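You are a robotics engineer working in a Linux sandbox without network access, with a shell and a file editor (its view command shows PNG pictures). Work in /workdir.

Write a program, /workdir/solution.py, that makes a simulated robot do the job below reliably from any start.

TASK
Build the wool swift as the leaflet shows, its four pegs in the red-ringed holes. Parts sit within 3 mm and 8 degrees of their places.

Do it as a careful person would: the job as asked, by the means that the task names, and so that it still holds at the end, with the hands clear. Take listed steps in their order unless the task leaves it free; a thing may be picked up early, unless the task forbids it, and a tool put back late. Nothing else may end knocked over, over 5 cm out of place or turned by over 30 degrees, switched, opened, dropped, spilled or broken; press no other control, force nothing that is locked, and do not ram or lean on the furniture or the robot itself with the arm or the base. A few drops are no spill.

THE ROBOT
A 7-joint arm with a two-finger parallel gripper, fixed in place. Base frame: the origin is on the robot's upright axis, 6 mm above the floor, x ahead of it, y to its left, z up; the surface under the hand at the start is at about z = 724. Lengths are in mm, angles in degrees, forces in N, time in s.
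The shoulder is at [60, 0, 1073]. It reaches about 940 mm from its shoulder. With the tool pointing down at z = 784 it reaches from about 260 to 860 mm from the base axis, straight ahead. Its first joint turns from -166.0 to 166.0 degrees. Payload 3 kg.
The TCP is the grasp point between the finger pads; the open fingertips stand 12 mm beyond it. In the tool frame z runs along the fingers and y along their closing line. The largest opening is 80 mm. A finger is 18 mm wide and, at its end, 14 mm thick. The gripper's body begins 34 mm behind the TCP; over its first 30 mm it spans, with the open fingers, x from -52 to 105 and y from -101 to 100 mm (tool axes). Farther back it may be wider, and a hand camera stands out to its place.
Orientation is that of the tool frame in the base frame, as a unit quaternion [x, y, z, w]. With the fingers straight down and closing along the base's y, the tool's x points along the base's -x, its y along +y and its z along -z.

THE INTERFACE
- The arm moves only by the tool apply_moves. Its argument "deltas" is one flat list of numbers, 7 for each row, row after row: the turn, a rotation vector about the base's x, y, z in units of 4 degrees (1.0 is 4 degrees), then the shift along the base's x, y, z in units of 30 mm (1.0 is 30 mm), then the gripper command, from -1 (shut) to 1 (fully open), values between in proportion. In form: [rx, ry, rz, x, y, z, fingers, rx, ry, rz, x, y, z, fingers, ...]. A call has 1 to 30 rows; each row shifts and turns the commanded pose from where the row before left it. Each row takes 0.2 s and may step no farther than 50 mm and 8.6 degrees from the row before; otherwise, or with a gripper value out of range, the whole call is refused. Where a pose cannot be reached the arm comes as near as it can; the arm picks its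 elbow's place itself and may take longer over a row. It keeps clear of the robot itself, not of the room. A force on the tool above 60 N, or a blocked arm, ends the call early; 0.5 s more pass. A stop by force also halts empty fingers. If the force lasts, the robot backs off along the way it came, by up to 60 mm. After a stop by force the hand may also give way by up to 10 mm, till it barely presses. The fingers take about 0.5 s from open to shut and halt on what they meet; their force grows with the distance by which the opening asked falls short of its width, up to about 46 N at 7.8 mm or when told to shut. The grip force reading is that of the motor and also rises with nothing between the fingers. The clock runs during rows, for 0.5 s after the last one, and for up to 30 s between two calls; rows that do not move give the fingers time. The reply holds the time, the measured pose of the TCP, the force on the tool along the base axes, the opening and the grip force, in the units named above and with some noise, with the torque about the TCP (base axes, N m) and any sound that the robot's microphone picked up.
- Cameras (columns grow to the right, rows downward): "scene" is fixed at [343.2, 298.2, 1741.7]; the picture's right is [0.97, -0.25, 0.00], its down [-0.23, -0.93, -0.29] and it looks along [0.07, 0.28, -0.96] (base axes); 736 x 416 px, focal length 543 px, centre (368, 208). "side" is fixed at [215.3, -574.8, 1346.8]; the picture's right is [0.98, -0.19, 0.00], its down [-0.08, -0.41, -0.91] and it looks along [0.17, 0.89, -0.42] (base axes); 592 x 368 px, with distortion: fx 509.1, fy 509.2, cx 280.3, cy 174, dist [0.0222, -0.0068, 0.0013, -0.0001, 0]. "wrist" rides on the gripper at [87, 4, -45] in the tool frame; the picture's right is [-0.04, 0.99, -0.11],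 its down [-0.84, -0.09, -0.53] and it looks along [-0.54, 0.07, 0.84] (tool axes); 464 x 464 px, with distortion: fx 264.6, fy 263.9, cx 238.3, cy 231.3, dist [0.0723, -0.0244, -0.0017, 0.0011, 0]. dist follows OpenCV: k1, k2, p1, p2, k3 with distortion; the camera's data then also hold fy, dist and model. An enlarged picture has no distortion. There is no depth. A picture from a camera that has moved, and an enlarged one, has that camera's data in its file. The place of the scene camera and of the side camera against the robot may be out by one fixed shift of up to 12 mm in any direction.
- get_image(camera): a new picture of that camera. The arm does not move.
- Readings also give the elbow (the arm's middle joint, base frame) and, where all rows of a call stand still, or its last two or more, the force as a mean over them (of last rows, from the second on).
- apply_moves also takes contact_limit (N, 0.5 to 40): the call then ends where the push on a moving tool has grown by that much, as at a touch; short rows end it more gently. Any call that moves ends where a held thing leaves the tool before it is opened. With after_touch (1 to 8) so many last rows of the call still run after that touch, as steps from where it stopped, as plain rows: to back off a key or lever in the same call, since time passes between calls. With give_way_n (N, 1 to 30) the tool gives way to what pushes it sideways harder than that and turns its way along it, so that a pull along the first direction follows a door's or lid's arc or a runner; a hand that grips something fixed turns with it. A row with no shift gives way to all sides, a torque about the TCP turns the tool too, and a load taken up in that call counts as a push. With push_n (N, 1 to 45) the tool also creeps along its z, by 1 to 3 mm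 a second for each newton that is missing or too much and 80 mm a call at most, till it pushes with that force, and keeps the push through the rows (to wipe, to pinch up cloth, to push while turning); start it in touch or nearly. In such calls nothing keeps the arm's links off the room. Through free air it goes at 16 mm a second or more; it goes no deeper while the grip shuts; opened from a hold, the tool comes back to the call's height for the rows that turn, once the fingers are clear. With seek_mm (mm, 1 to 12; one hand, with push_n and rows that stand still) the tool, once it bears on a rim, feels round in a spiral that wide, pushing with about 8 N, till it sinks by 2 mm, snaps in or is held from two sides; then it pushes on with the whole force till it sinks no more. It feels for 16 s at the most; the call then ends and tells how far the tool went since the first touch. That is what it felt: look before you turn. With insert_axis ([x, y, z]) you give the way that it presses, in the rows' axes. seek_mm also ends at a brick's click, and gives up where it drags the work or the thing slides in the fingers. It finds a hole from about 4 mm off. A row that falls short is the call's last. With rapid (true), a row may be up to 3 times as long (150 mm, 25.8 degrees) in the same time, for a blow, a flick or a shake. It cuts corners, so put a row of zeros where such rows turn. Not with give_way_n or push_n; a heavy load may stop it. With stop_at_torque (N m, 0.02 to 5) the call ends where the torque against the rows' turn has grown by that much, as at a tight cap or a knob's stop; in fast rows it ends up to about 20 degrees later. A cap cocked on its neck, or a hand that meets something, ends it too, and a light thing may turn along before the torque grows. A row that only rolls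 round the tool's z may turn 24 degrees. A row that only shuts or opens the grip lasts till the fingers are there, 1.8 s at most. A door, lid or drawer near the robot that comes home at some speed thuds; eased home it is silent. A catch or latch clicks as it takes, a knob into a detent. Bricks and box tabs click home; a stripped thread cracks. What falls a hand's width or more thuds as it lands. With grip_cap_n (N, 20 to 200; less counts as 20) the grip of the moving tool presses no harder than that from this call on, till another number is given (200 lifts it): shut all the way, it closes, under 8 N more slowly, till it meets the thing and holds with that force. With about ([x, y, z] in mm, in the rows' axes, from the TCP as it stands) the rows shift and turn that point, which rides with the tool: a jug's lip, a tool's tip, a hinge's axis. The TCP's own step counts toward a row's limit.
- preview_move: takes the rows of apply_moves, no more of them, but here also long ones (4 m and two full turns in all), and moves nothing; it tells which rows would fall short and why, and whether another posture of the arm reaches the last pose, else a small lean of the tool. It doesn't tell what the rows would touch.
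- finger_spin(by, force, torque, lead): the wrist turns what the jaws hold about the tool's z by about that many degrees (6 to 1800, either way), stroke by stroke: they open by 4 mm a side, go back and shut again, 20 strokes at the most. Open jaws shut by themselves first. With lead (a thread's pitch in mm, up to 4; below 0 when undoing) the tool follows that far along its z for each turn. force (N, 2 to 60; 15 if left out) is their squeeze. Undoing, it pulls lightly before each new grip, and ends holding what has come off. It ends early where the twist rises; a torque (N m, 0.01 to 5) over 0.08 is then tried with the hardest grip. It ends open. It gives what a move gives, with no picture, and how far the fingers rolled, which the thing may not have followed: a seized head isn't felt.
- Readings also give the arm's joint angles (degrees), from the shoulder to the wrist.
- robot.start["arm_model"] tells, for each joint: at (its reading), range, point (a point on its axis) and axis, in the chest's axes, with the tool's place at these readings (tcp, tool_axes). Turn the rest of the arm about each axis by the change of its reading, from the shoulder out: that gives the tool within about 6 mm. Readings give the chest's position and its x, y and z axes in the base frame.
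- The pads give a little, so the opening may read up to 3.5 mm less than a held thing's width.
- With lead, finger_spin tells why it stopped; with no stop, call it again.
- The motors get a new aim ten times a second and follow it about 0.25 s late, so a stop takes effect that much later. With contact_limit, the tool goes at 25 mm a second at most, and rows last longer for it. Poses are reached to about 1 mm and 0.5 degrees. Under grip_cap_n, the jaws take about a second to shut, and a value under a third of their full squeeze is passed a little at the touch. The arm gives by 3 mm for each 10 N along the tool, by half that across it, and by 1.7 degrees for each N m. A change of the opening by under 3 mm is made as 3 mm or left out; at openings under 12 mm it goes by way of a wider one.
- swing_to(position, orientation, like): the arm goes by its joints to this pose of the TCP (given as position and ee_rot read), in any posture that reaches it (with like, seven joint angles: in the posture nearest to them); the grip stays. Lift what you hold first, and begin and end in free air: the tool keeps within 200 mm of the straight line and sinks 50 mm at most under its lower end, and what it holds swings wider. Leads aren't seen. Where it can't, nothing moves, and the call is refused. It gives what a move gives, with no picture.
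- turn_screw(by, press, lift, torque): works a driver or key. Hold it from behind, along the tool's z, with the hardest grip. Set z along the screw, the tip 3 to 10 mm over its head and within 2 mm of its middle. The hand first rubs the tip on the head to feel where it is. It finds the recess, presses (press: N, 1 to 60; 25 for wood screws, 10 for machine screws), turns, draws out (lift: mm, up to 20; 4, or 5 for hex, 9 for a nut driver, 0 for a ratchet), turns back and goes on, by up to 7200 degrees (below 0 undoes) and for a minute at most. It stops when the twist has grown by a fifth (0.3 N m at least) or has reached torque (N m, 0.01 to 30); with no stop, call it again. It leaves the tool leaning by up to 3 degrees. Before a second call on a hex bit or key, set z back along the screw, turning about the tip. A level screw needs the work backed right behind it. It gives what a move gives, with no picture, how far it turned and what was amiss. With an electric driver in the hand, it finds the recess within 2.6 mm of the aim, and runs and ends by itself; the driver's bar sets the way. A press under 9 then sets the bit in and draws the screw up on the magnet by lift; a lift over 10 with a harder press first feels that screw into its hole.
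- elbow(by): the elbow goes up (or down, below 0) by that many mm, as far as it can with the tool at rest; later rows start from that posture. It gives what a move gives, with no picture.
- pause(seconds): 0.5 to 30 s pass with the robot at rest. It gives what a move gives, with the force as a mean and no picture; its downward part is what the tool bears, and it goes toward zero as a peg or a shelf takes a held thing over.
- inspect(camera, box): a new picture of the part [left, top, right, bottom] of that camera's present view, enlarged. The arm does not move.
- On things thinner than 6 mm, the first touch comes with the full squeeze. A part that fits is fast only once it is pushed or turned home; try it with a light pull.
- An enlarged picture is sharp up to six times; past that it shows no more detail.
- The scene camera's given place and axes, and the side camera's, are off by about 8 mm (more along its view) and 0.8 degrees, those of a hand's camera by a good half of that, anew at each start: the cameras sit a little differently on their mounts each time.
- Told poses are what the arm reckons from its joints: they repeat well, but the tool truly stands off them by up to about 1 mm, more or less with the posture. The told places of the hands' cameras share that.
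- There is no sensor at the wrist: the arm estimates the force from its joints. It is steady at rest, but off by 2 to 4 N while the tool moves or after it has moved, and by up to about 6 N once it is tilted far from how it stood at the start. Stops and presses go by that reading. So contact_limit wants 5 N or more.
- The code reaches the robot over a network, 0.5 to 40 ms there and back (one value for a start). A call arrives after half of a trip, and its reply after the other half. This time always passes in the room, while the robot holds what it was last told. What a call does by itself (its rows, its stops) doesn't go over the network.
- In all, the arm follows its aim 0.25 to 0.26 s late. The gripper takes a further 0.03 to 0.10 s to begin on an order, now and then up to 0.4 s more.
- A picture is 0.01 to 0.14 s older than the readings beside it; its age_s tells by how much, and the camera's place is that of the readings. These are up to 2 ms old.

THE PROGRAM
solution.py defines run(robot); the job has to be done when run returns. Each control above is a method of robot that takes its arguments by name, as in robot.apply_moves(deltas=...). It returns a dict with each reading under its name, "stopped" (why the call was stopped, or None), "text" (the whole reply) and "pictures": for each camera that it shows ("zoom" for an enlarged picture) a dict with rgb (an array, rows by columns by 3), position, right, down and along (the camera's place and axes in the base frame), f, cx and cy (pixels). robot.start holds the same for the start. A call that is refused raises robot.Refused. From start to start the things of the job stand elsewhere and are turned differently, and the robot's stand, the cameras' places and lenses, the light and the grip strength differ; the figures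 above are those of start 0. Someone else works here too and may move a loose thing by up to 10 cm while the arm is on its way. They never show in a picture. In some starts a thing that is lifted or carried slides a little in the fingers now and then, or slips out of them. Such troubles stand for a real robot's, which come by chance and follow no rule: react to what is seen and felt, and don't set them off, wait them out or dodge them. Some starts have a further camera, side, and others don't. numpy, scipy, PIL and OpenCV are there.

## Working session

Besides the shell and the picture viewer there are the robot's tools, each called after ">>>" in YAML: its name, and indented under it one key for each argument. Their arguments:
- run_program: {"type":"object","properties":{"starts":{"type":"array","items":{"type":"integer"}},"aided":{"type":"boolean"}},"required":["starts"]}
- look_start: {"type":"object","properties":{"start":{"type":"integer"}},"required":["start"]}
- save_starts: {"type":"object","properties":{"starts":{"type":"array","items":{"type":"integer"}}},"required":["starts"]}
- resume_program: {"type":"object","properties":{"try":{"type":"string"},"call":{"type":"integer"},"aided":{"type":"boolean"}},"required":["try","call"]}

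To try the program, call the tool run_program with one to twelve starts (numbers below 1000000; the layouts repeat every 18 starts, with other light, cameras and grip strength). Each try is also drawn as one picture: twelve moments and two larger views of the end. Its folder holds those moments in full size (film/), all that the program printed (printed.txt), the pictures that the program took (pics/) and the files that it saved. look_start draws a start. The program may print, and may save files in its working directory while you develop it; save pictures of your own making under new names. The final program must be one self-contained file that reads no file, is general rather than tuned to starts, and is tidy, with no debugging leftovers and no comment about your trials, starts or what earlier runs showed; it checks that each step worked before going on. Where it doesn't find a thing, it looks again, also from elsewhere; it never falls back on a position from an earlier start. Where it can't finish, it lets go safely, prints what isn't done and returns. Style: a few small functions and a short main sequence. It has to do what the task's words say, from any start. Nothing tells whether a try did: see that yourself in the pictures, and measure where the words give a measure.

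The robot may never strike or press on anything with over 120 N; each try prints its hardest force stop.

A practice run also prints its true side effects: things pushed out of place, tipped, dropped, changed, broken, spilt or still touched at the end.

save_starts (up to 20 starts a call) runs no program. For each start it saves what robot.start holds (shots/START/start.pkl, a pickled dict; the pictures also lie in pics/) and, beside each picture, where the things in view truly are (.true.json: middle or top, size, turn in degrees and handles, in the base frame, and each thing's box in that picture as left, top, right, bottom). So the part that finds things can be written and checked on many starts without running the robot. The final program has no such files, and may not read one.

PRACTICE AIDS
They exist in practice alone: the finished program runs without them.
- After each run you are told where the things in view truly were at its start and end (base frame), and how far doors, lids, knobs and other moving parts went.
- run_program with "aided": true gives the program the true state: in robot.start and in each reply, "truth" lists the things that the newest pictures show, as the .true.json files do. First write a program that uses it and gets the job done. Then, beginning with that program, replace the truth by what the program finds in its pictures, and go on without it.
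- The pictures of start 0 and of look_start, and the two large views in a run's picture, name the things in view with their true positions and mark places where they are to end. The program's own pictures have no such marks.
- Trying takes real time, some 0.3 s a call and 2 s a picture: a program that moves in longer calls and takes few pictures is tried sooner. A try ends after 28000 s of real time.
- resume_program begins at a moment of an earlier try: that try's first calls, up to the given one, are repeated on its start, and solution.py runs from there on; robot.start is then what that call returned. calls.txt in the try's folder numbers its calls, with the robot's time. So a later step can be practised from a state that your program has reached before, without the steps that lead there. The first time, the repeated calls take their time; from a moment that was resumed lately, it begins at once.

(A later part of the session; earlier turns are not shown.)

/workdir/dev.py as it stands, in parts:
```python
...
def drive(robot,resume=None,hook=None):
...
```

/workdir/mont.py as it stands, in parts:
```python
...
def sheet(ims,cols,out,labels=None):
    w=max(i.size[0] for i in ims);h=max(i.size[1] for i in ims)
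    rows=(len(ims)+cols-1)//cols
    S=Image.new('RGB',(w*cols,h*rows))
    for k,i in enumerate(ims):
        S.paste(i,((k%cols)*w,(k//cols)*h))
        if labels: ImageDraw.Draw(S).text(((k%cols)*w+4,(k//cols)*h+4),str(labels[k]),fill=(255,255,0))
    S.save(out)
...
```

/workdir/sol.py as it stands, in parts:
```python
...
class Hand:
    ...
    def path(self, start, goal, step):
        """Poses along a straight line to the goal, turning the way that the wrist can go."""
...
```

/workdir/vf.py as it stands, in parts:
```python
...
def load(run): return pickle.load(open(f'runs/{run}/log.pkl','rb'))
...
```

>>> run_program:
  starts: [300,301,302,303,304,305,306,307,308,309,310,311]

```text
start 300: the program ran to its end; ended at 487 s after 328 calls; force stops 0; side effects: none; picture: runs/051_start300/film.png
truly, at the start (base frame, mm): 
truly, at the end (base frame, mm): swift base bar middle [380.0, 498.0, 742.0], turned 27.0 degrees; swift cross bar middle [380.0, 498.0, 742.0], turned 117.0 degrees; steel spindle middle [380.0, 498.0, 767.0], turned -17.0 degrees; swift spacer disc middle [380.0, 498.0, 760.0], turned 42.0 degrees; swift arm middle [380.0, 498.0, 778.0], turned 27.0 degrees; swift arm middle [380.0, 498.0, 778.0], turned -63.0 degrees; swift peg middle [264.0, 438.0, 823.0], turned 38.0 degrees; swift peg middle [320.0, 614.0, 822.0], turned 31.0 degrees; swift peg middle [496.0, 557.0, 822.0], turned -38.0 degrees; swift peg middle [440.0, 382.0, 822.0], turned -31.0 degrees; wool swift leaflet middle [635.0, 754.0, 857.0], turned -50.0 degrees
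Setback: the cross bar slipped out of the fingers
The wool swift is built.

start 301: the program ran to its end; ended at 510 s after 345 calls; force stops 0; side effects: none; picture: runs/051_start301/film.png
truly, at the start (base frame, mm): 
truly, at the end (base frame, mm): swift base bar middle [400.0, 559.0, 741.0], turned -180.0 degrees; swift cross bar middle [401.0, 559.0, 741.0], turned -90.0 degrees; steel spindle middle [401.0, 560.0, 770.0], turned -18.0 degrees; swift spacer disc middle [402.0, 560.0, 762.0], turned 71.0 degrees; swift arm middle [401.0, 560.0, 783.0], turned 0.0 degrees; swift arm middle [401.0, 559.0, 783.0], turned -90.0 degrees; swift peg middle [401.0, 412.0, 833.0], turned -19.0 degrees; swift peg middle [401.0, 707.0, 833.0], turned -169.0 degrees; swift peg middle [253.0, 560.0, 833.0], turned -5.0 degrees; swift peg middle [549.0, 560.0, 833.0], turned -64.0 degrees
The wool swift is built.

start 302: the program ran to its end; ended at 332 s after 203 calls; force stops 0; side effects: none; picture: runs/051_start302/film.png
truly, at the start (base frame, mm): 
truly, at the end (base frame, mm): 
Setback: the base bar slipped out of the fingers
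Setback: the arm did not get to [ 92. 546. 764.] (None)
Setback: the arm did not get to [ 93. 547. 763.] (None)
Setback: the arm did not get to [ 92. 547. 762.] (None)
Setback: the arm did not get to [ 92. 548. 819.] (None)
Setback: the base bar does not lie in the fingers as it should
Setback: the arm did not get to [436. 473. 762.] (None)
Setback: the arm did not get to [436. 473. 758.] (None)
Setback: the arm did not get to [436. 473. 757.] (None)
Setback: the arm did not get to [436. 473. 757.] (None)
Setback: the arm did not get to [436. 473. 757.] (None)
Setback: the arm did not get to [436. 473. 757.] (None)
Setback: the arm did not get to [436. 473. 757.] (None)
Setback: the arm did not get to [436. 473. 757.] (None)
Setback: the arm did not get to [436. 473. 757.] (None)
Not fitted: base bar, cross bar, spindle, spacer disc, lower arm, upper arm, peg, peg, peg, peg

start 303: the program ran to its end; ended at 3457 s after 1531 calls; force stops 0; side effects: none; picture: runs/051_start303/film.png
truly, at the start (base frame, mm): 
truly, at the end (base frame, mm): swift base bar middle [300.0, 600.0, 734.0], turned -90.0 degrees; swift cross bar middle [300.0, 600.0, 734.0], turned -180.0 degrees; steel spindle middle [300.0, 599.0, 761.0], turned 7.0 degrees; swift spacer disc middle [281.0, 293.0, 734.0], turned 2.0 degrees; swift arm middle [400.0, 468.0, 733.0], turned -151.0 degrees; swift arm middle [8.0, 740.0, 733.0], turned 42.0 degrees; swift peg middle [549.0, 334.0, 781.0], turned -40.0 degrees; swift peg middle [603.0, 287.0, 781.0], turned -40.0 degrees; swift peg middle [588.0, 380.0, 781.0], turned -40.0 degrees; swift peg middle [638.0, 328.0, 781.0], turned -40.0 degrees
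Setback: not found: spacer disc
Setback: not found: spacer disc
Setback: not found: spacer disc
Setback: the cross bar is not where it was
Setback: there is no room to take and fit the spacer disc
Setback: the fingers missed the spacer disc
Setback: the spacer disc is not where it was
Setback: the spacer disc is not where it was
Setback: the spacer disc is not where it was
Setback: the spacer disc is not where it was
Setback: the fingers missed the spacer disc
Setback: the spacer disc is not where it was
Setback: the spacer disc is not where it was
Setback: the spacer disc is not where it was
Setback: the spacer disc is not where it was
Setback: not found: spacer disc
Setback: not found: spacer disc
Setback: not found: spacer disc
Not fitted: spacer disc, lower arm, upper arm, peg, peg, peg, peg

start 304: the program ran to its end; ended at 538 s after 356 calls; force stops 0; side effects: none; picture: runs/051_start304/film.png
truly, at the start (base frame, mm): 
truly, at the end (base frame, mm): swift base bar middle [500.0, 479.0, 748.0], turned 9.0 degrees; swift cross bar middle [499.0, 479.0, 748.0], turned -81.0 degrees; steel spindle middle [500.0, 479.0, 776.0], turned -30.0 degrees; swift spacer disc middle [500.0, 479.0, 768.0], turned 92.0 degrees; swift arm middle [500.0, 478.0, 788.0], turned -170.0 degrees; swift arm middle [500.0, 478.0, 788.0], turned -80.0 degrees; swift peg middle [642.0, 504.0, 836.0], turned -82.0 degrees; swift peg middle [360.0, 453.0, 836.0], turned -22.0 degrees; swift peg middle [476.0, 619.0, 836.0], turned 53.0 degrees; swift peg middle [526.0, 337.0, 836.0], turned -47.0 degrees; wool swift leaflet middle [749.0, 704.0, 861.0], turned -56.0 degrees
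The wool swift is built.

start 305: the program ran to its end; ended at 470 s after 318 calls; force stops 0; side effects: none; picture: runs/051_start305/film.png
truly, at the start (base frame, mm): 
truly, at the end (base frame, mm): swift base bar middle [504.0, 309.0, 746.0], turned 107.0 degrees; swift cross bar middle [504.0, 309.0, 746.0], turned -164.0 degrees; steel spindle middle [504.0, 309.0, 775.0], turned 1.0 degrees; swift spacer disc middle [505.0, 309.0, 767.0], turned 178.0 degrees; swift arm middle [505.0, 310.0, 787.0], turned 107.0 degrees; swift arm middle [505.0, 310.0, 787.0], turned 16.0 degrees; swift peg middle [363.0, 269.0, 837.0], turned 45.0 degrees; swift peg middle [647.0, 351.0, 837.0], turned -16.0 degrees; swift peg middle [547.0, 168.0, 837.0], turned -46.0 degrees; swift peg middle [463.0, 451.0, 837.0], turned -79.0 degrees; wool swift leaflet middle [696.0, 575.0, 864.0], turned -40.0 degrees
The wool swift is built.

start 306: the program ran to its end; ended at 493 s after 335 calls; force stops 0; side effects: none; picture: runs/051_start306/film.png
truly, at the start (base frame, mm): swift base bar middle [377.0, 530.0, 734.0], turned 121.0 degrees; swift cross bar middle [354.0, 363.0, 734.0], turned 135.0 degrees; steel spindle middle [632.0, 271.0, 762.0], turned -40.0 degrees; swift spacer disc middle [553.0, 228.0, 734.0], turned -149.0 degrees; swift arm middle [284.0, 745.0, 733.0], turned 49.0 degrees; swift arm middle [188.0, 817.0, 733.0], turned 56.0 degrees; swift peg middle [663.0, 369.0, 782.0], turned -44.0 degrees; swift peg middle [700.0, 333.0, 782.0], turned -44.0 degrees; swift peg middle [700.0, 408.0, 782.0], turned -44.0 degrees; swift peg middle [737.0, 372.0, 782.0], turned -44.0 degrees
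truly, at the end (base frame, mm): swift base bar middle [377.0, 530.0, 734.0], turned 121.0 degrees; swift cross bar middle [377.0, 531.0, 734.0], turned 31.0 degrees; steel spindle middle [377.0, 531.0, 761.0], turned -6.0 degrees; swift spacer disc middle [378.0, 531.0, 754.0], turned -117.0 degrees; swift arm middle [378.0, 531.0, 772.0], turned -59.0 degrees; swift arm middle [378.0, 531.0, 772.0], turned -149.0 degrees; swift peg middle [496.0, 602.0, 819.0], turned -3.0 degrees; swift peg middle [260.0, 461.0, 819.0], turned -88.0 degrees; swift peg middle [307.0, 649.0, 819.0], turned 47.0 degrees; swift peg middle [448.0, 412.0, 819.0], turned -28.0 degrees
Setback: the upper arm slipped out of the fingers
The wool swift is built.

start 307: the program ran to its end; ended at 528 s after 350 calls; force stops 0; side effects: none; picture: runs/051_start307/film.png
truly, at the start (base frame, mm): 
truly, at the end (base frame, mm): swift base bar middle [352.0, 508.0, 739.0], turned -52.0 degrees; swift cross bar middle [352.0, 508.0, 739.0], turned -142.0 degrees; steel spindle middle [352.0, 507.0, 766.0], turned -12.0 degrees; swift spacer disc middle [352.0, 507.0, 759.0], turned -23.0 degrees; swift arm middle [352.0, 507.0, 777.0], turned 128.0 degrees; swift arm middle [352.0, 507.0, 777.0], turned -142.0 degrees; swift peg middle [461.0, 591.0, 824.0], turned -25.0 degrees; swift peg middle [243.0, 422.0, 824.0], turned -85.0 degrees; swift peg middle [437.0, 398.0, 824.0], turned -25.0 degrees; swift peg middle [267.0, 616.0, 824.0], turned -40.0 degrees; wool swift leaflet middle [682.0, 645.0, 868.0], turned -48.0 degrees
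Setback: the spacer disc is not where it was
The wool swift is built.

start 308: the program ran to its end; ended at 481 s after 330 calls; force stops 0; side effects: none; picture: runs/051_start308/film.png
truly, at the start (base frame, mm): 
truly, at the end (base frame, mm): swift base bar middle [399.0, 559.0, 737.0], turned 170.0 degrees; swift cross bar middle [399.0, 559.0, 737.0], turned 80.0 degrees; steel spindle middle [399.0, 559.0, 762.0], turned -19.0 degrees; swift spacer disc middle [400.0, 559.0, 756.0], turned -98.0 degrees; swift arm middle [399.0, 559.0, 774.0], turned 170.0 degrees; swift arm middle [400.0, 558.0, 774.0], turned -100.0 degrees; swift peg middle [423.0, 688.0, 818.0], turned -12.0 degrees; swift peg middle [376.0, 428.0, 818.0], turned -102.0 degrees; swift peg middle [269.0, 582.0, 818.0], turned 27.0 degrees; swift peg middle [529.0, 535.0, 818.0], turned -25.0 degrees; wool swift leaflet middle [665.0, 656.0, 855.0], turned -54.0 degrees
The wool swift is built.

start 309: the program ran to its end; ended at 477 s after 329 calls; force stops 0; side effects: none; picture: runs/051_start309/film.png
truly, at the start (base frame, mm): 
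truly, at the end (base frame, mm): swift base bar middle [436.0, 385.0, 734.0], turned -19.0 degrees; swift cross bar middle [436.0, 385.0, 734.0], turned 71.0 degrees; steel spindle middle [435.0, 385.0, 761.0], turned -2.0 degrees; swift spacer disc middle [436.0, 385.0, 754.0], turned 176.0 degrees; swift arm middle [435.0, 384.0, 773.0], turned -18.0 degrees; swift arm middle [434.0, 384.0, 773.0], turned 72.0 degrees; swift peg middle [391.0, 252.0, 820.0], turned 48.0 degrees; swift peg middle [479.0, 516.0, 820.0], turned 3.0 degrees; swift peg middle [302.0, 428.0, 820.0], turned -65.0 degrees; swift peg middle [567.0, 340.0, 820.0], turned -27.0 degrees; wool swift leaflet middle [632.0, 634.0, 855.0], turned -39.0 degrees
The wool swift is built.

start 310: the program ran to its end; ended at 641 s after 423 calls; force stops 0; side effects: none; picture: runs/051_start310/film.png
truly, at the start (base frame, mm): swift base bar middle [306.0, 540.0, 733.0], turned 109.0 degrees; swift cross bar middle [491.0, 625.0, 733.0], turned -67.0 degrees; steel spindle middle [592.0, 242.0, 760.0], turned -46.0 degrees; swift spacer disc middle [569.0, 380.0, 733.0], turned -140.0 degrees; swift arm middle [260.0, 757.0, 732.0], turned 53.0 degrees; swift arm middle [105.0, 786.0, 732.0], turned 42.0 degrees; swift peg middle [635.0, 351.0, 781.0], turned -27.0 degrees; swift peg middle [678.0, 290.0, 781.0], turned -46.0 degrees; swift peg middle [665.0, 380.0, 781.0], turned -54.0 degrees; swift peg middle [717.0, 328.0, 781.0], turned -46.0 degrees
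truly, at the end (base frame, mm): swift base bar middle [337.0, 522.0, 733.0], turned 108.0 degrees; swift cross bar middle [337.0, 522.0, 733.0], turned 18.0 degrees; steel spindle middle [337.0, 522.0, 759.0], turned -13.0 degrees; swift spacer disc middle [337.0, 523.0, 752.0], turned -47.0 degrees; swift arm middle [336.0, 522.0, 771.0], turned -72.0 degrees; swift arm middle [336.0, 523.0, 771.0], turned -162.0 degrees; swift peg middle [205.0, 480.0, 818.0], turned 21.0 degrees; swift peg middle [293.0, 654.0, 818.0], turned 2.0 degrees; swift peg middle [468.0, 566.0, 818.0], turned -21.0 degrees; swift peg middle [379.0, 391.0, 818.0], turned -118.0 degrees
Setback: the base bar is not where it was put
Setback: what was built is not to be found
Setback: what was built is not to be found
Setback: what was built is not to be found
The wool swift is built.

start 311: the program ran to its end; ended at 517 s after 350 calls; force stops 0; side effects: none; picture: runs/051_start311/film.png
truly, at the start (base frame, mm): swift base bar middle [799.0, -63.0, 746.0], turned 46.0 degrees; swift cross bar middle [717.0, 365.0, 746.0], turned 171.0 degrees; steel spindle middle [568.0, -340.0, 773.0], turned -95.0 degrees; swift spacer disc middle [729.0, -471.0, 746.0], turned -41.0 degrees; swift arm middle [708.0, 264.0, 745.0], turned 7.0 degrees; swift arm middle [481.0, -272.0, 745.0], turned 82.0 degrees; swift peg middle [666.0, -323.0, 793.0], turned -95.0 degrees; swift peg middle [662.0, -373.0, 793.0], turned -95.0 degrees; swift peg middle [719.0, -327.0, 793.0], turned -95.0 degrees; swift peg middle [715.0, -377.0, 793.0], turned -95.0 degrees
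truly, at the end (base frame, mm): swift base bar middle [720.0, -80.0, 746.0], turned -50.0 degrees; swift cross bar middle [720.0, -80.0, 746.0], turned 40.0 degrees; steel spindle middle [720.0, -80.0, 772.0], turned -91.0 degrees; swift spacer disc middle [720.0, -79.0, 765.0], turned -125.0 degrees; swift arm middle [720.0, -80.0, 783.0], turned -50.0 degrees; swift arm middle [720.0, -80.0, 783.0], turned -139.0 degrees; swift peg middle [823.0, 8.0, 829.0], turned -55.0 degrees; swift peg middle [617.0, -168.0, 829.0], turned -159.0 degrees; swift peg middle [807.0, -183.0, 829.0], turned -84.0 degrees; swift peg middle [632.0, 23.0, 829.0], turned -123.0 degrees; wool swift leaflet middle [1026.0, -76.0, 861.0], turned -90.0 degrees
Setback: the spindle has shifted in the fingers
The wool swift is built.
```

View /workdir/runs/051_start302/film.png

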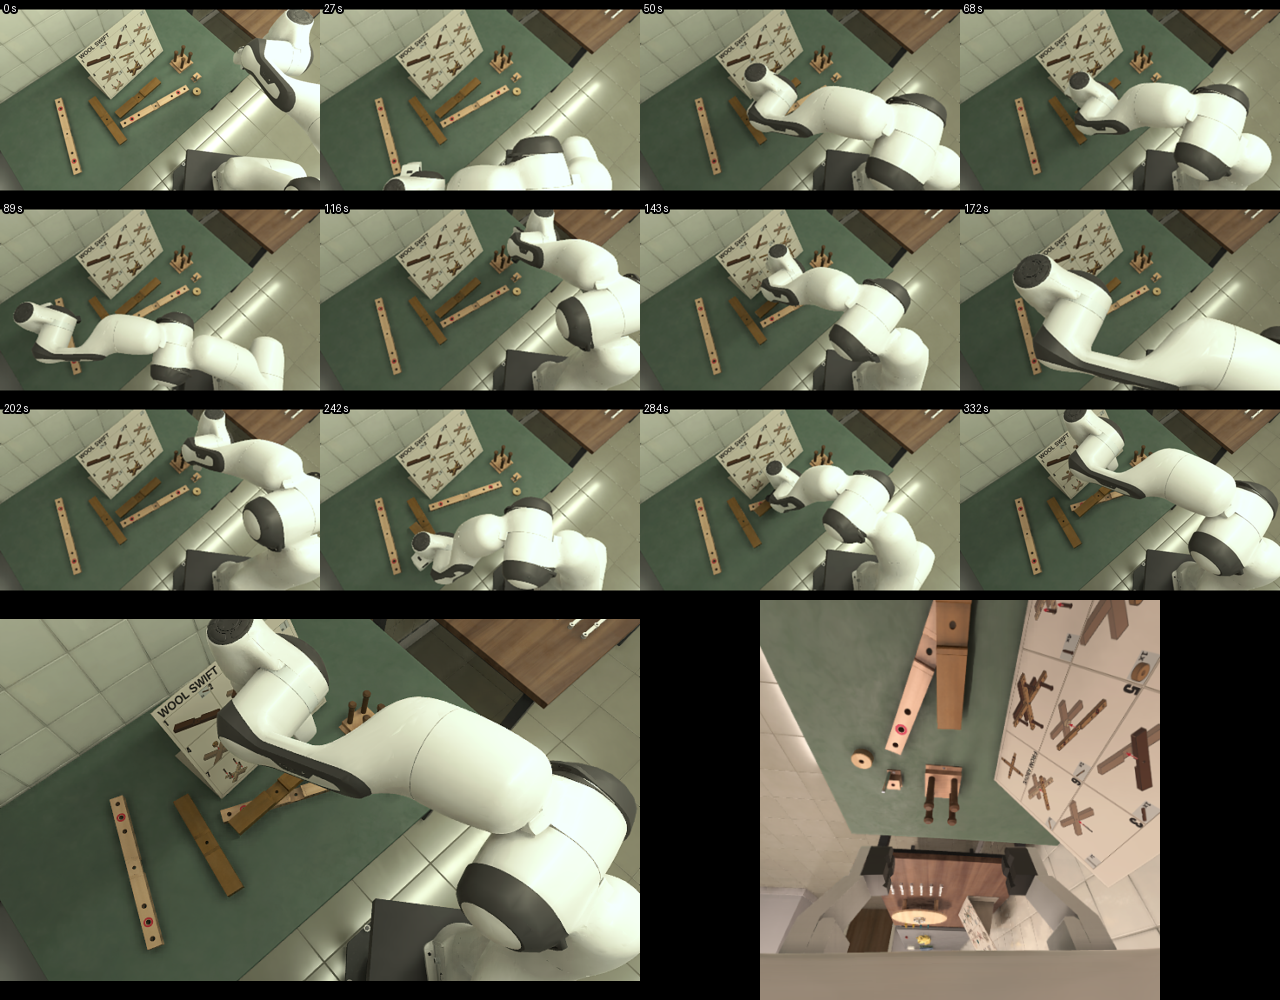

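View /workdir/runs/051_start303/film.png

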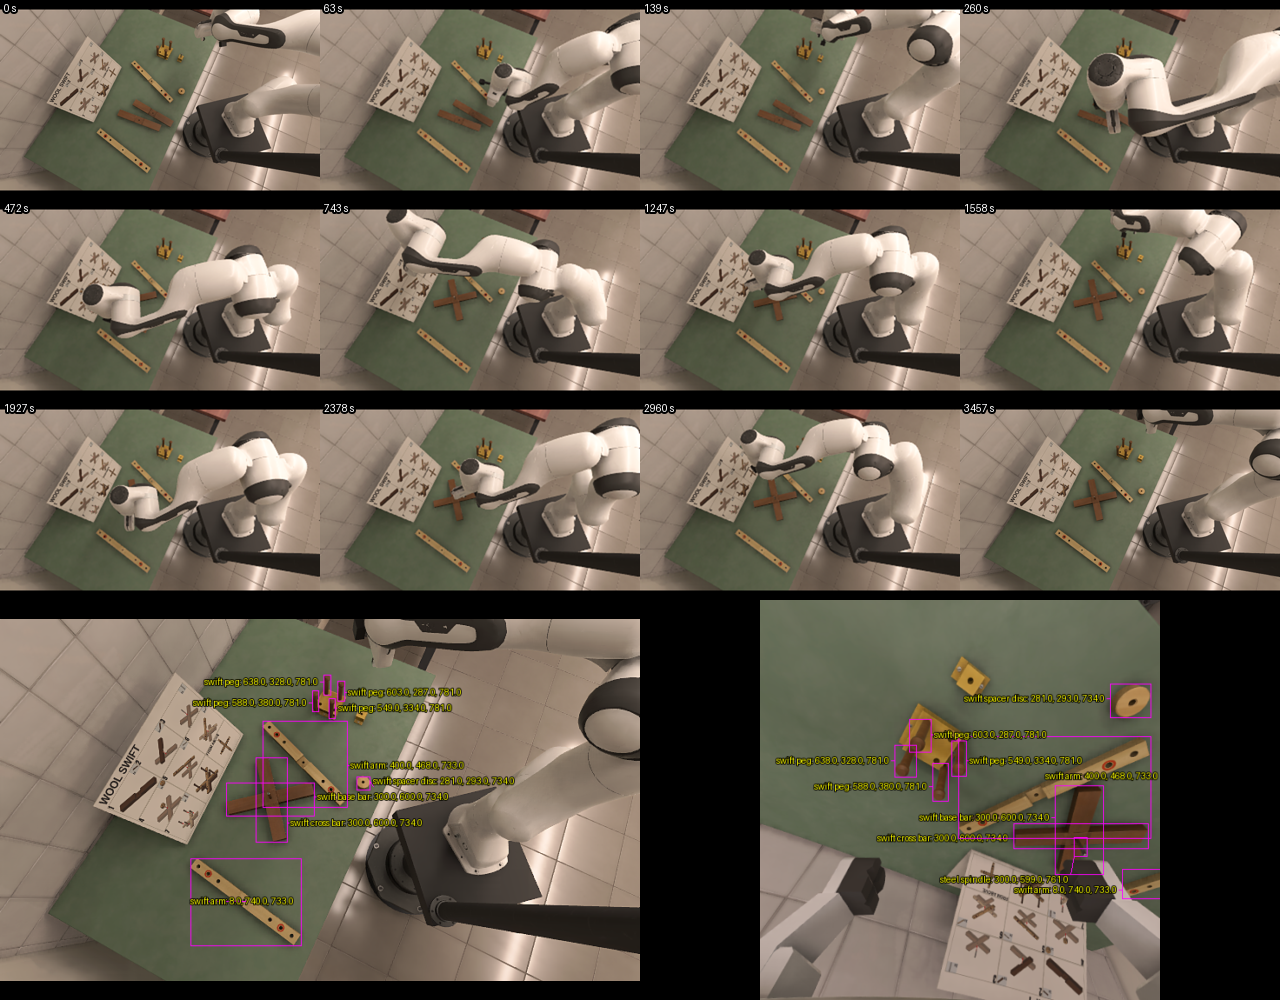

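```bash
cd /workdir/runs/051_start302 && ls . && ls pics | head -8 && ls pics | wc -l && sed -n 70,175p calls.txt | cut -c1-150; cat pics/$(ls pics | grep json | sed -n 30p)
```

```text
calls.txt
film
film.png
pics
printed.txt
solution.py
000_scene.json
000_scene.png
000_side.json
000_side.png
000_wrist.json
000_wrist.png
003_zoom.json
003_zoom.png
132
70 116.0 s apply_moves
71 116.1 s inspect
72 118.6 s apply_moves
73 118.6 s inspect
74 121.2 s apply_moves
75 121.2 s inspect
76 127.5 s apply_moves
77 127.5 s inspect
78 130.0 s apply_moves
79 130.1 s inspect
80 132.4 s apply_moves
81 132.4 s inspect
82 143.4 s apply_moves
83 143.5 s inspect
84 144.7 s apply_moves
85 145.8 s apply_moves
86 148.3 s apply_moves
87 149.5 s apply_moves
88 151.4 s apply_moves
89 151.4 s inspect
90 152.7 s apply_moves
91 155.0 s apply_moves
92 156.5 s apply_moves
93 159.9 s apply_moves
94 161.3 s swing_to
95 161.3 s inspect
96 163.5 s apply_moves
97 163.5 s inspect
98 165.6 s apply_moves
99 167.2 s swing_to
100 167.2 s inspect
101 171.6 s apply_moves
102 173.7 s swing_to
103 173.7 s inspect
104 175.8 s apply_moves
105 175.9 s inspect
106 181.8 s apply_moves
107 181.8 s inspect
108 183.4 s apply_moves
109 183.4 s inspect
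110 186.7 s apply_moves
111 186.7 s inspect
112 189.1 s apply_moves
113 189.1 s inspect
114 191.7 s apply_moves
115 191.7 s inspect
116 196.9 s apply_moves
117 197.0 s inspect
118 199.5 s apply_moves
119 199.5 s inspect
120 202.1 s apply_moves
121 202.1 s inspect
122 213.0 s apply_moves
123 213.0 s inspect
124 214.3 s apply_moves
125 215.4 s apply_moves
126 217.9 s apply_moves
127 219.1 s apply_moves
128 221.0 s apply_moves
129 221.0 s inspect
130 222.0 s apply_moves
131 228.6 s apply_moves
132 230.5 s apply_moves
133 230.5 s inspect
134 232.2 s apply_moves
135 234.5 s apply_moves
136 236.6 s swing_to
137 236.7 s inspect
138 239.9 s apply_moves
139 240.0 s inspect
140 241.5 s apply_moves
141 243.9 s apply_moves
142 244.9 s swing_to
143 244.9 s inspect
144 248.1 s apply_moves
145 248.2 s inspect
146 249.7 s apply_moves
147 251.1 s apply_moves
148 253.3 s apply_moves
149 254.5 s swing_to
150 254.5 s inspect
151 255.6 s apply_moves
152 256.8 s swing_to
153 263.5 s apply_moves
154 265.7 s apply_moves
155 266.6 s apply_moves
156 266.6 s inspect
157 267.9 s apply_moves
158 270.5 s apply_moves
159 271.9 s swing_to
160 275.0 s apply_moves
161 276.0 s apply_moves
162 276.0 s inspect
163 277.1 s apply_moves
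164 279.7 s apply_moves
165 280.6 s swing_to
166 283.8 s apply_moves
167 284.7 s apply_moves
168 284.7 s inspect
169 285.9 s apply_moves
170 286.8 s apply_moves
171 286.9 s inspect
172 288.0 s apply_moves
173 290.6 s apply_moves
174 291.5 s swing_to
175 294.7 s apply_moves
{"position": [502.6, 170.6, 994.1], "right": [-0.4077, 0.913, 0.012], "down": [0.7309, 0.3185, 0.6036], "along": [0.5473, 0.2548, -0.7972], "f": 568.9, "cx": 239.9, "cy": 416.3, "age_s": 0.032}
```

```bash
cd /workdir && cat > t40.py <<'E'
import sys,json; from vf import *
# raw pictures of a plain run: cols RUN:n,n,...
ims=[];lab=[]
for a in sys.argv[2:]:
    s,i=a.split(':')
    for j in i.split(','):
        f=f'runs/{s}/pics/{int(j):03d}_zoom'; ims.append(Image.open(f+'.png').convert('RGB')); d=json.load(open(f+'.json')); lab.append(f"{j} {d['position']}")
sheet(ims,int(sys.argv[1]),'/tmp/s.png',lab)
E
python t40.py 4 051_start302:83,89,107,109,123,129,133,137,139,143,145,150,156,162,168,171; ls runs/051_start302/film; cat > solution.py <<'E'
import sys; sys.path.insert(0,'/workdir')
from dev import *
def run(robot):
    sol.TRIES_PER_STEP=2
    drive(robot)
E
```

```text
00_0s.png
01_27s.png
02_50s.png
03_68s.png
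04_89s.png
05_116s.png
06_143s.png
07_172s.png
08_202s.png
09_242s.png
10_284s.png
11_332s.pngTraceback (most recent call last):
  File "/workdir/t40.py", line 7, in <module>
    f=f'runs/{s}/pics/{int(j):03d}_zoom'; ims.append(Image.open(f+'.png').convert('RGB')); d=json.load(open(f+'.json')); lab.append(f"{j} {d['position']}")
                                                     ~~~~~~~~~~^^^^^^^^^^
    fp = builtins.open(filename, "rb")
FileNotFoundError: [Errno 2] No such file or directory: 'runs/051_start302/pics/089_zoom.png'
```

View /tmp/s.png

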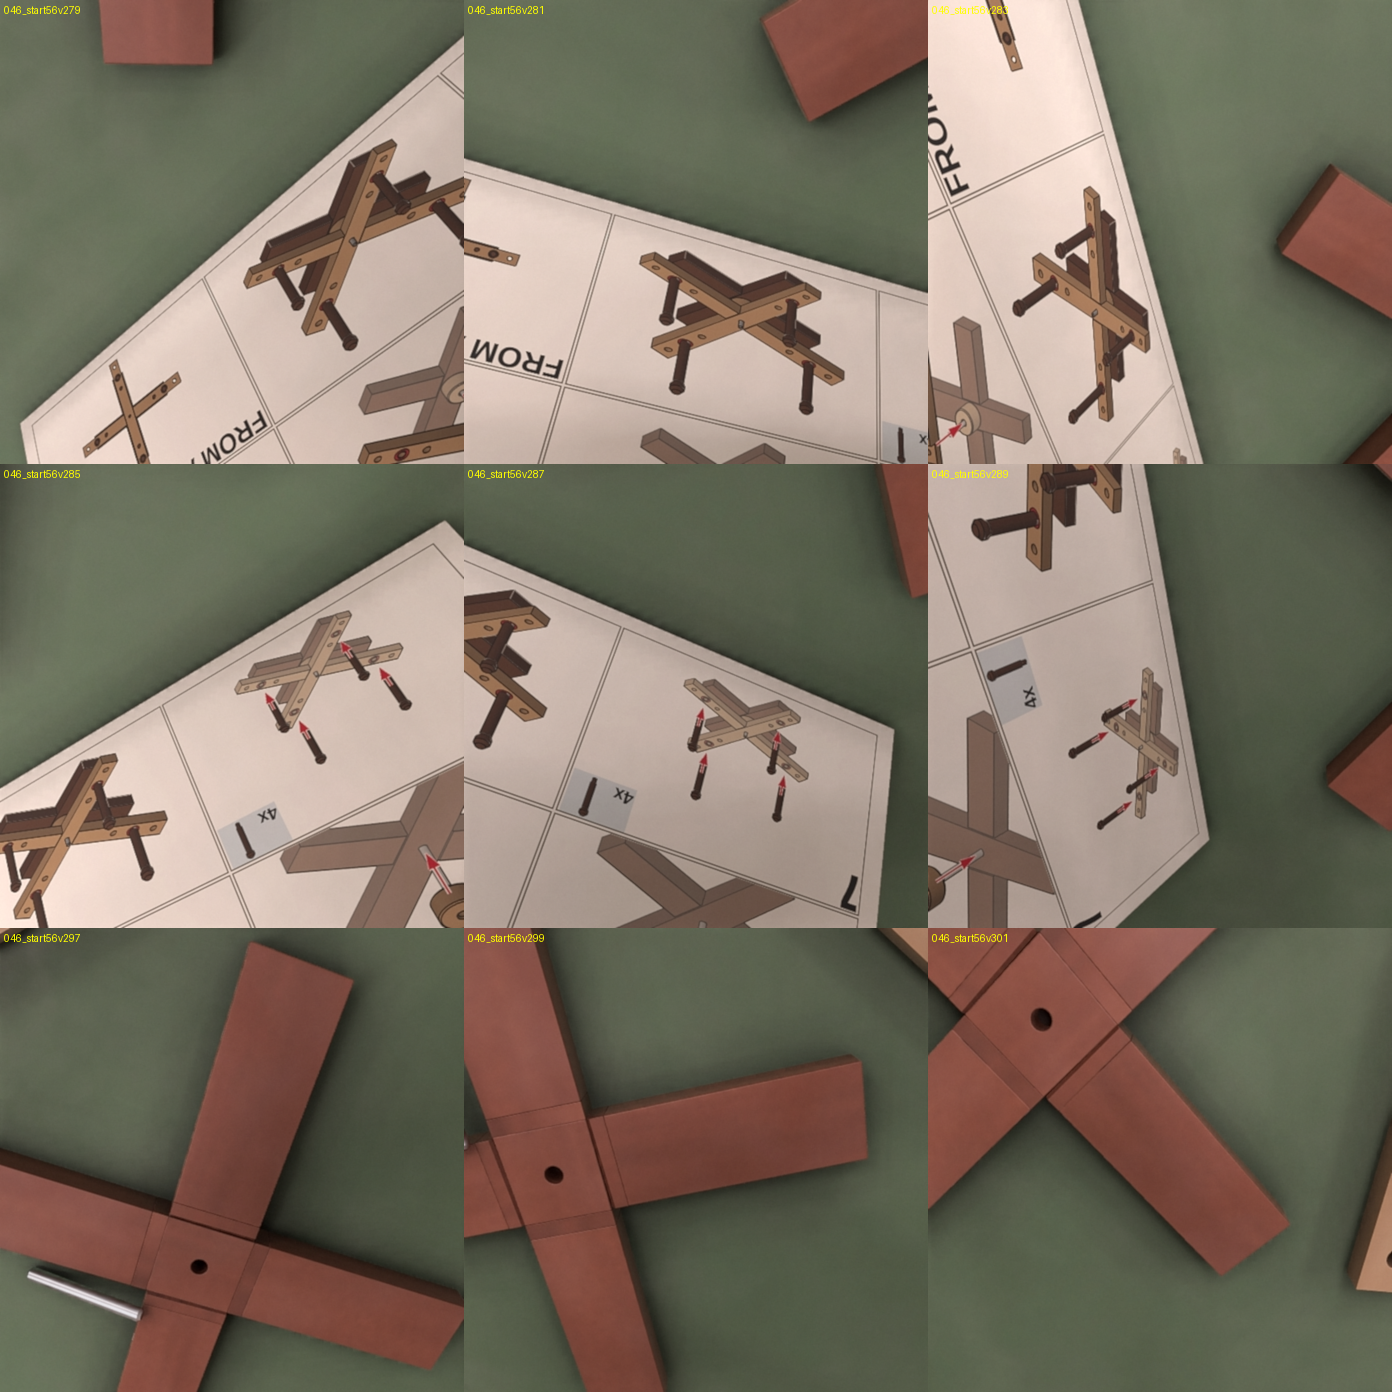

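>>> run_program:
  starts: [303,302,310]

```text
start 303: the program ran to its end; ended at 229 s after 119 calls; force stops 0; side effects: none; picture: runs/052_start303/film.png
truly, at the start (base frame, mm): 
truly, at the end (base frame, mm): 
built 0 misfit 0 off [] | 78:not found: spacer disc | 115:not found: spacer disc

start 302: the program ran to its end; ended at 391 s after 266 calls; force stops 0; side effects: none; picture: runs/052_start302/film.png
truly, at the start (base frame, mm): 
truly, at the end (base frame, mm): swift base bar middle [67.0, 520.0, 749.0], turned 21.0 degrees; swift cross bar middle [66.0, 520.0, 749.0], turned -69.0 degrees; steel spindle middle [65.0, 519.0, 777.0], turned -32.0 degrees; swift spacer disc middle [66.0, 519.0, 770.0], turned 172.0 degrees; swift arm middle [65.0, 519.0, 791.0], turned 83.0 degrees; swift arm middle [70.0, 560.0, 795.0], turned -7.0 degrees; swift peg middle [605.0, 288.0, 798.0], turned -42.0 degrees; swift peg middle [644.0, 253.0, 798.0], turned -42.0 degrees; swift peg middle [642.0, 329.0, 798.0], turned -42.0 degrees; swift peg middle [681.0, 294.0, 798.0], turned -42.0 degrees
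built 5 misfit 5.1 off [] | 183:lower arm is not where it was | 236:lower arm is not where it was put | 261:upper arm does not sit in its place

start 310: the program ran to its end; ended at 478 s after 335 calls; force stops 0; side effects: none; picture: runs/052_start310/film.png
truly, at the start (base frame, mm): swift base bar middle [306.0, 540.0, 733.0], turned 109.0 degrees; swift cross bar middle [491.0, 625.0, 733.0], turned -67.0 degrees; steel spindle middle [592.0, 242.0, 760.0], turned -46.0 degrees; swift spacer disc middle [569.0, 380.0, 733.0], turned -140.0 degrees; swift arm middle [260.0, 757.0, 732.0], turned 53.0 degrees; swift arm middle [105.0, 786.0, 732.0], turned 42.0 degrees; swift peg middle [635.0, 351.0, 781.0], turned -27.0 degrees; swift peg middle [678.0, 290.0, 781.0], turned -46.0 degrees; swift peg middle [665.0, 380.0, 781.0], turned -54.0 degrees; swift peg middle [717.0, 328.0, 781.0], turned -46.0 degrees
truly, at the end (base frame, mm): swift base bar middle [381.0, 578.0, 733.0], turned 110.0 degrees; swift cross bar middle [381.0, 578.0, 733.0], turned 21.0 degrees; steel spindle middle [382.0, 578.0, 759.0], turned -11.0 degrees; swift spacer disc middle [382.0, 579.0, 752.0], turned -29.0 degrees; swift arm middle [382.0, 579.0, 771.0], turned -69.0 degrees; swift arm middle [382.0, 579.0, 771.0], turned -159.0 degrees; swift peg middle [253.0, 530.0, 818.0], turned 23.0 degrees; swift peg middle [332.0, 708.0, 818.0], turned 5.0 degrees; swift peg middle [512.0, 628.0, 818.0], turned -33.0 degrees; swift peg middle [431.0, 449.0, 818.0], turned -114.0 degrees
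built 10 misfit 0.8 off [0.7] |
```

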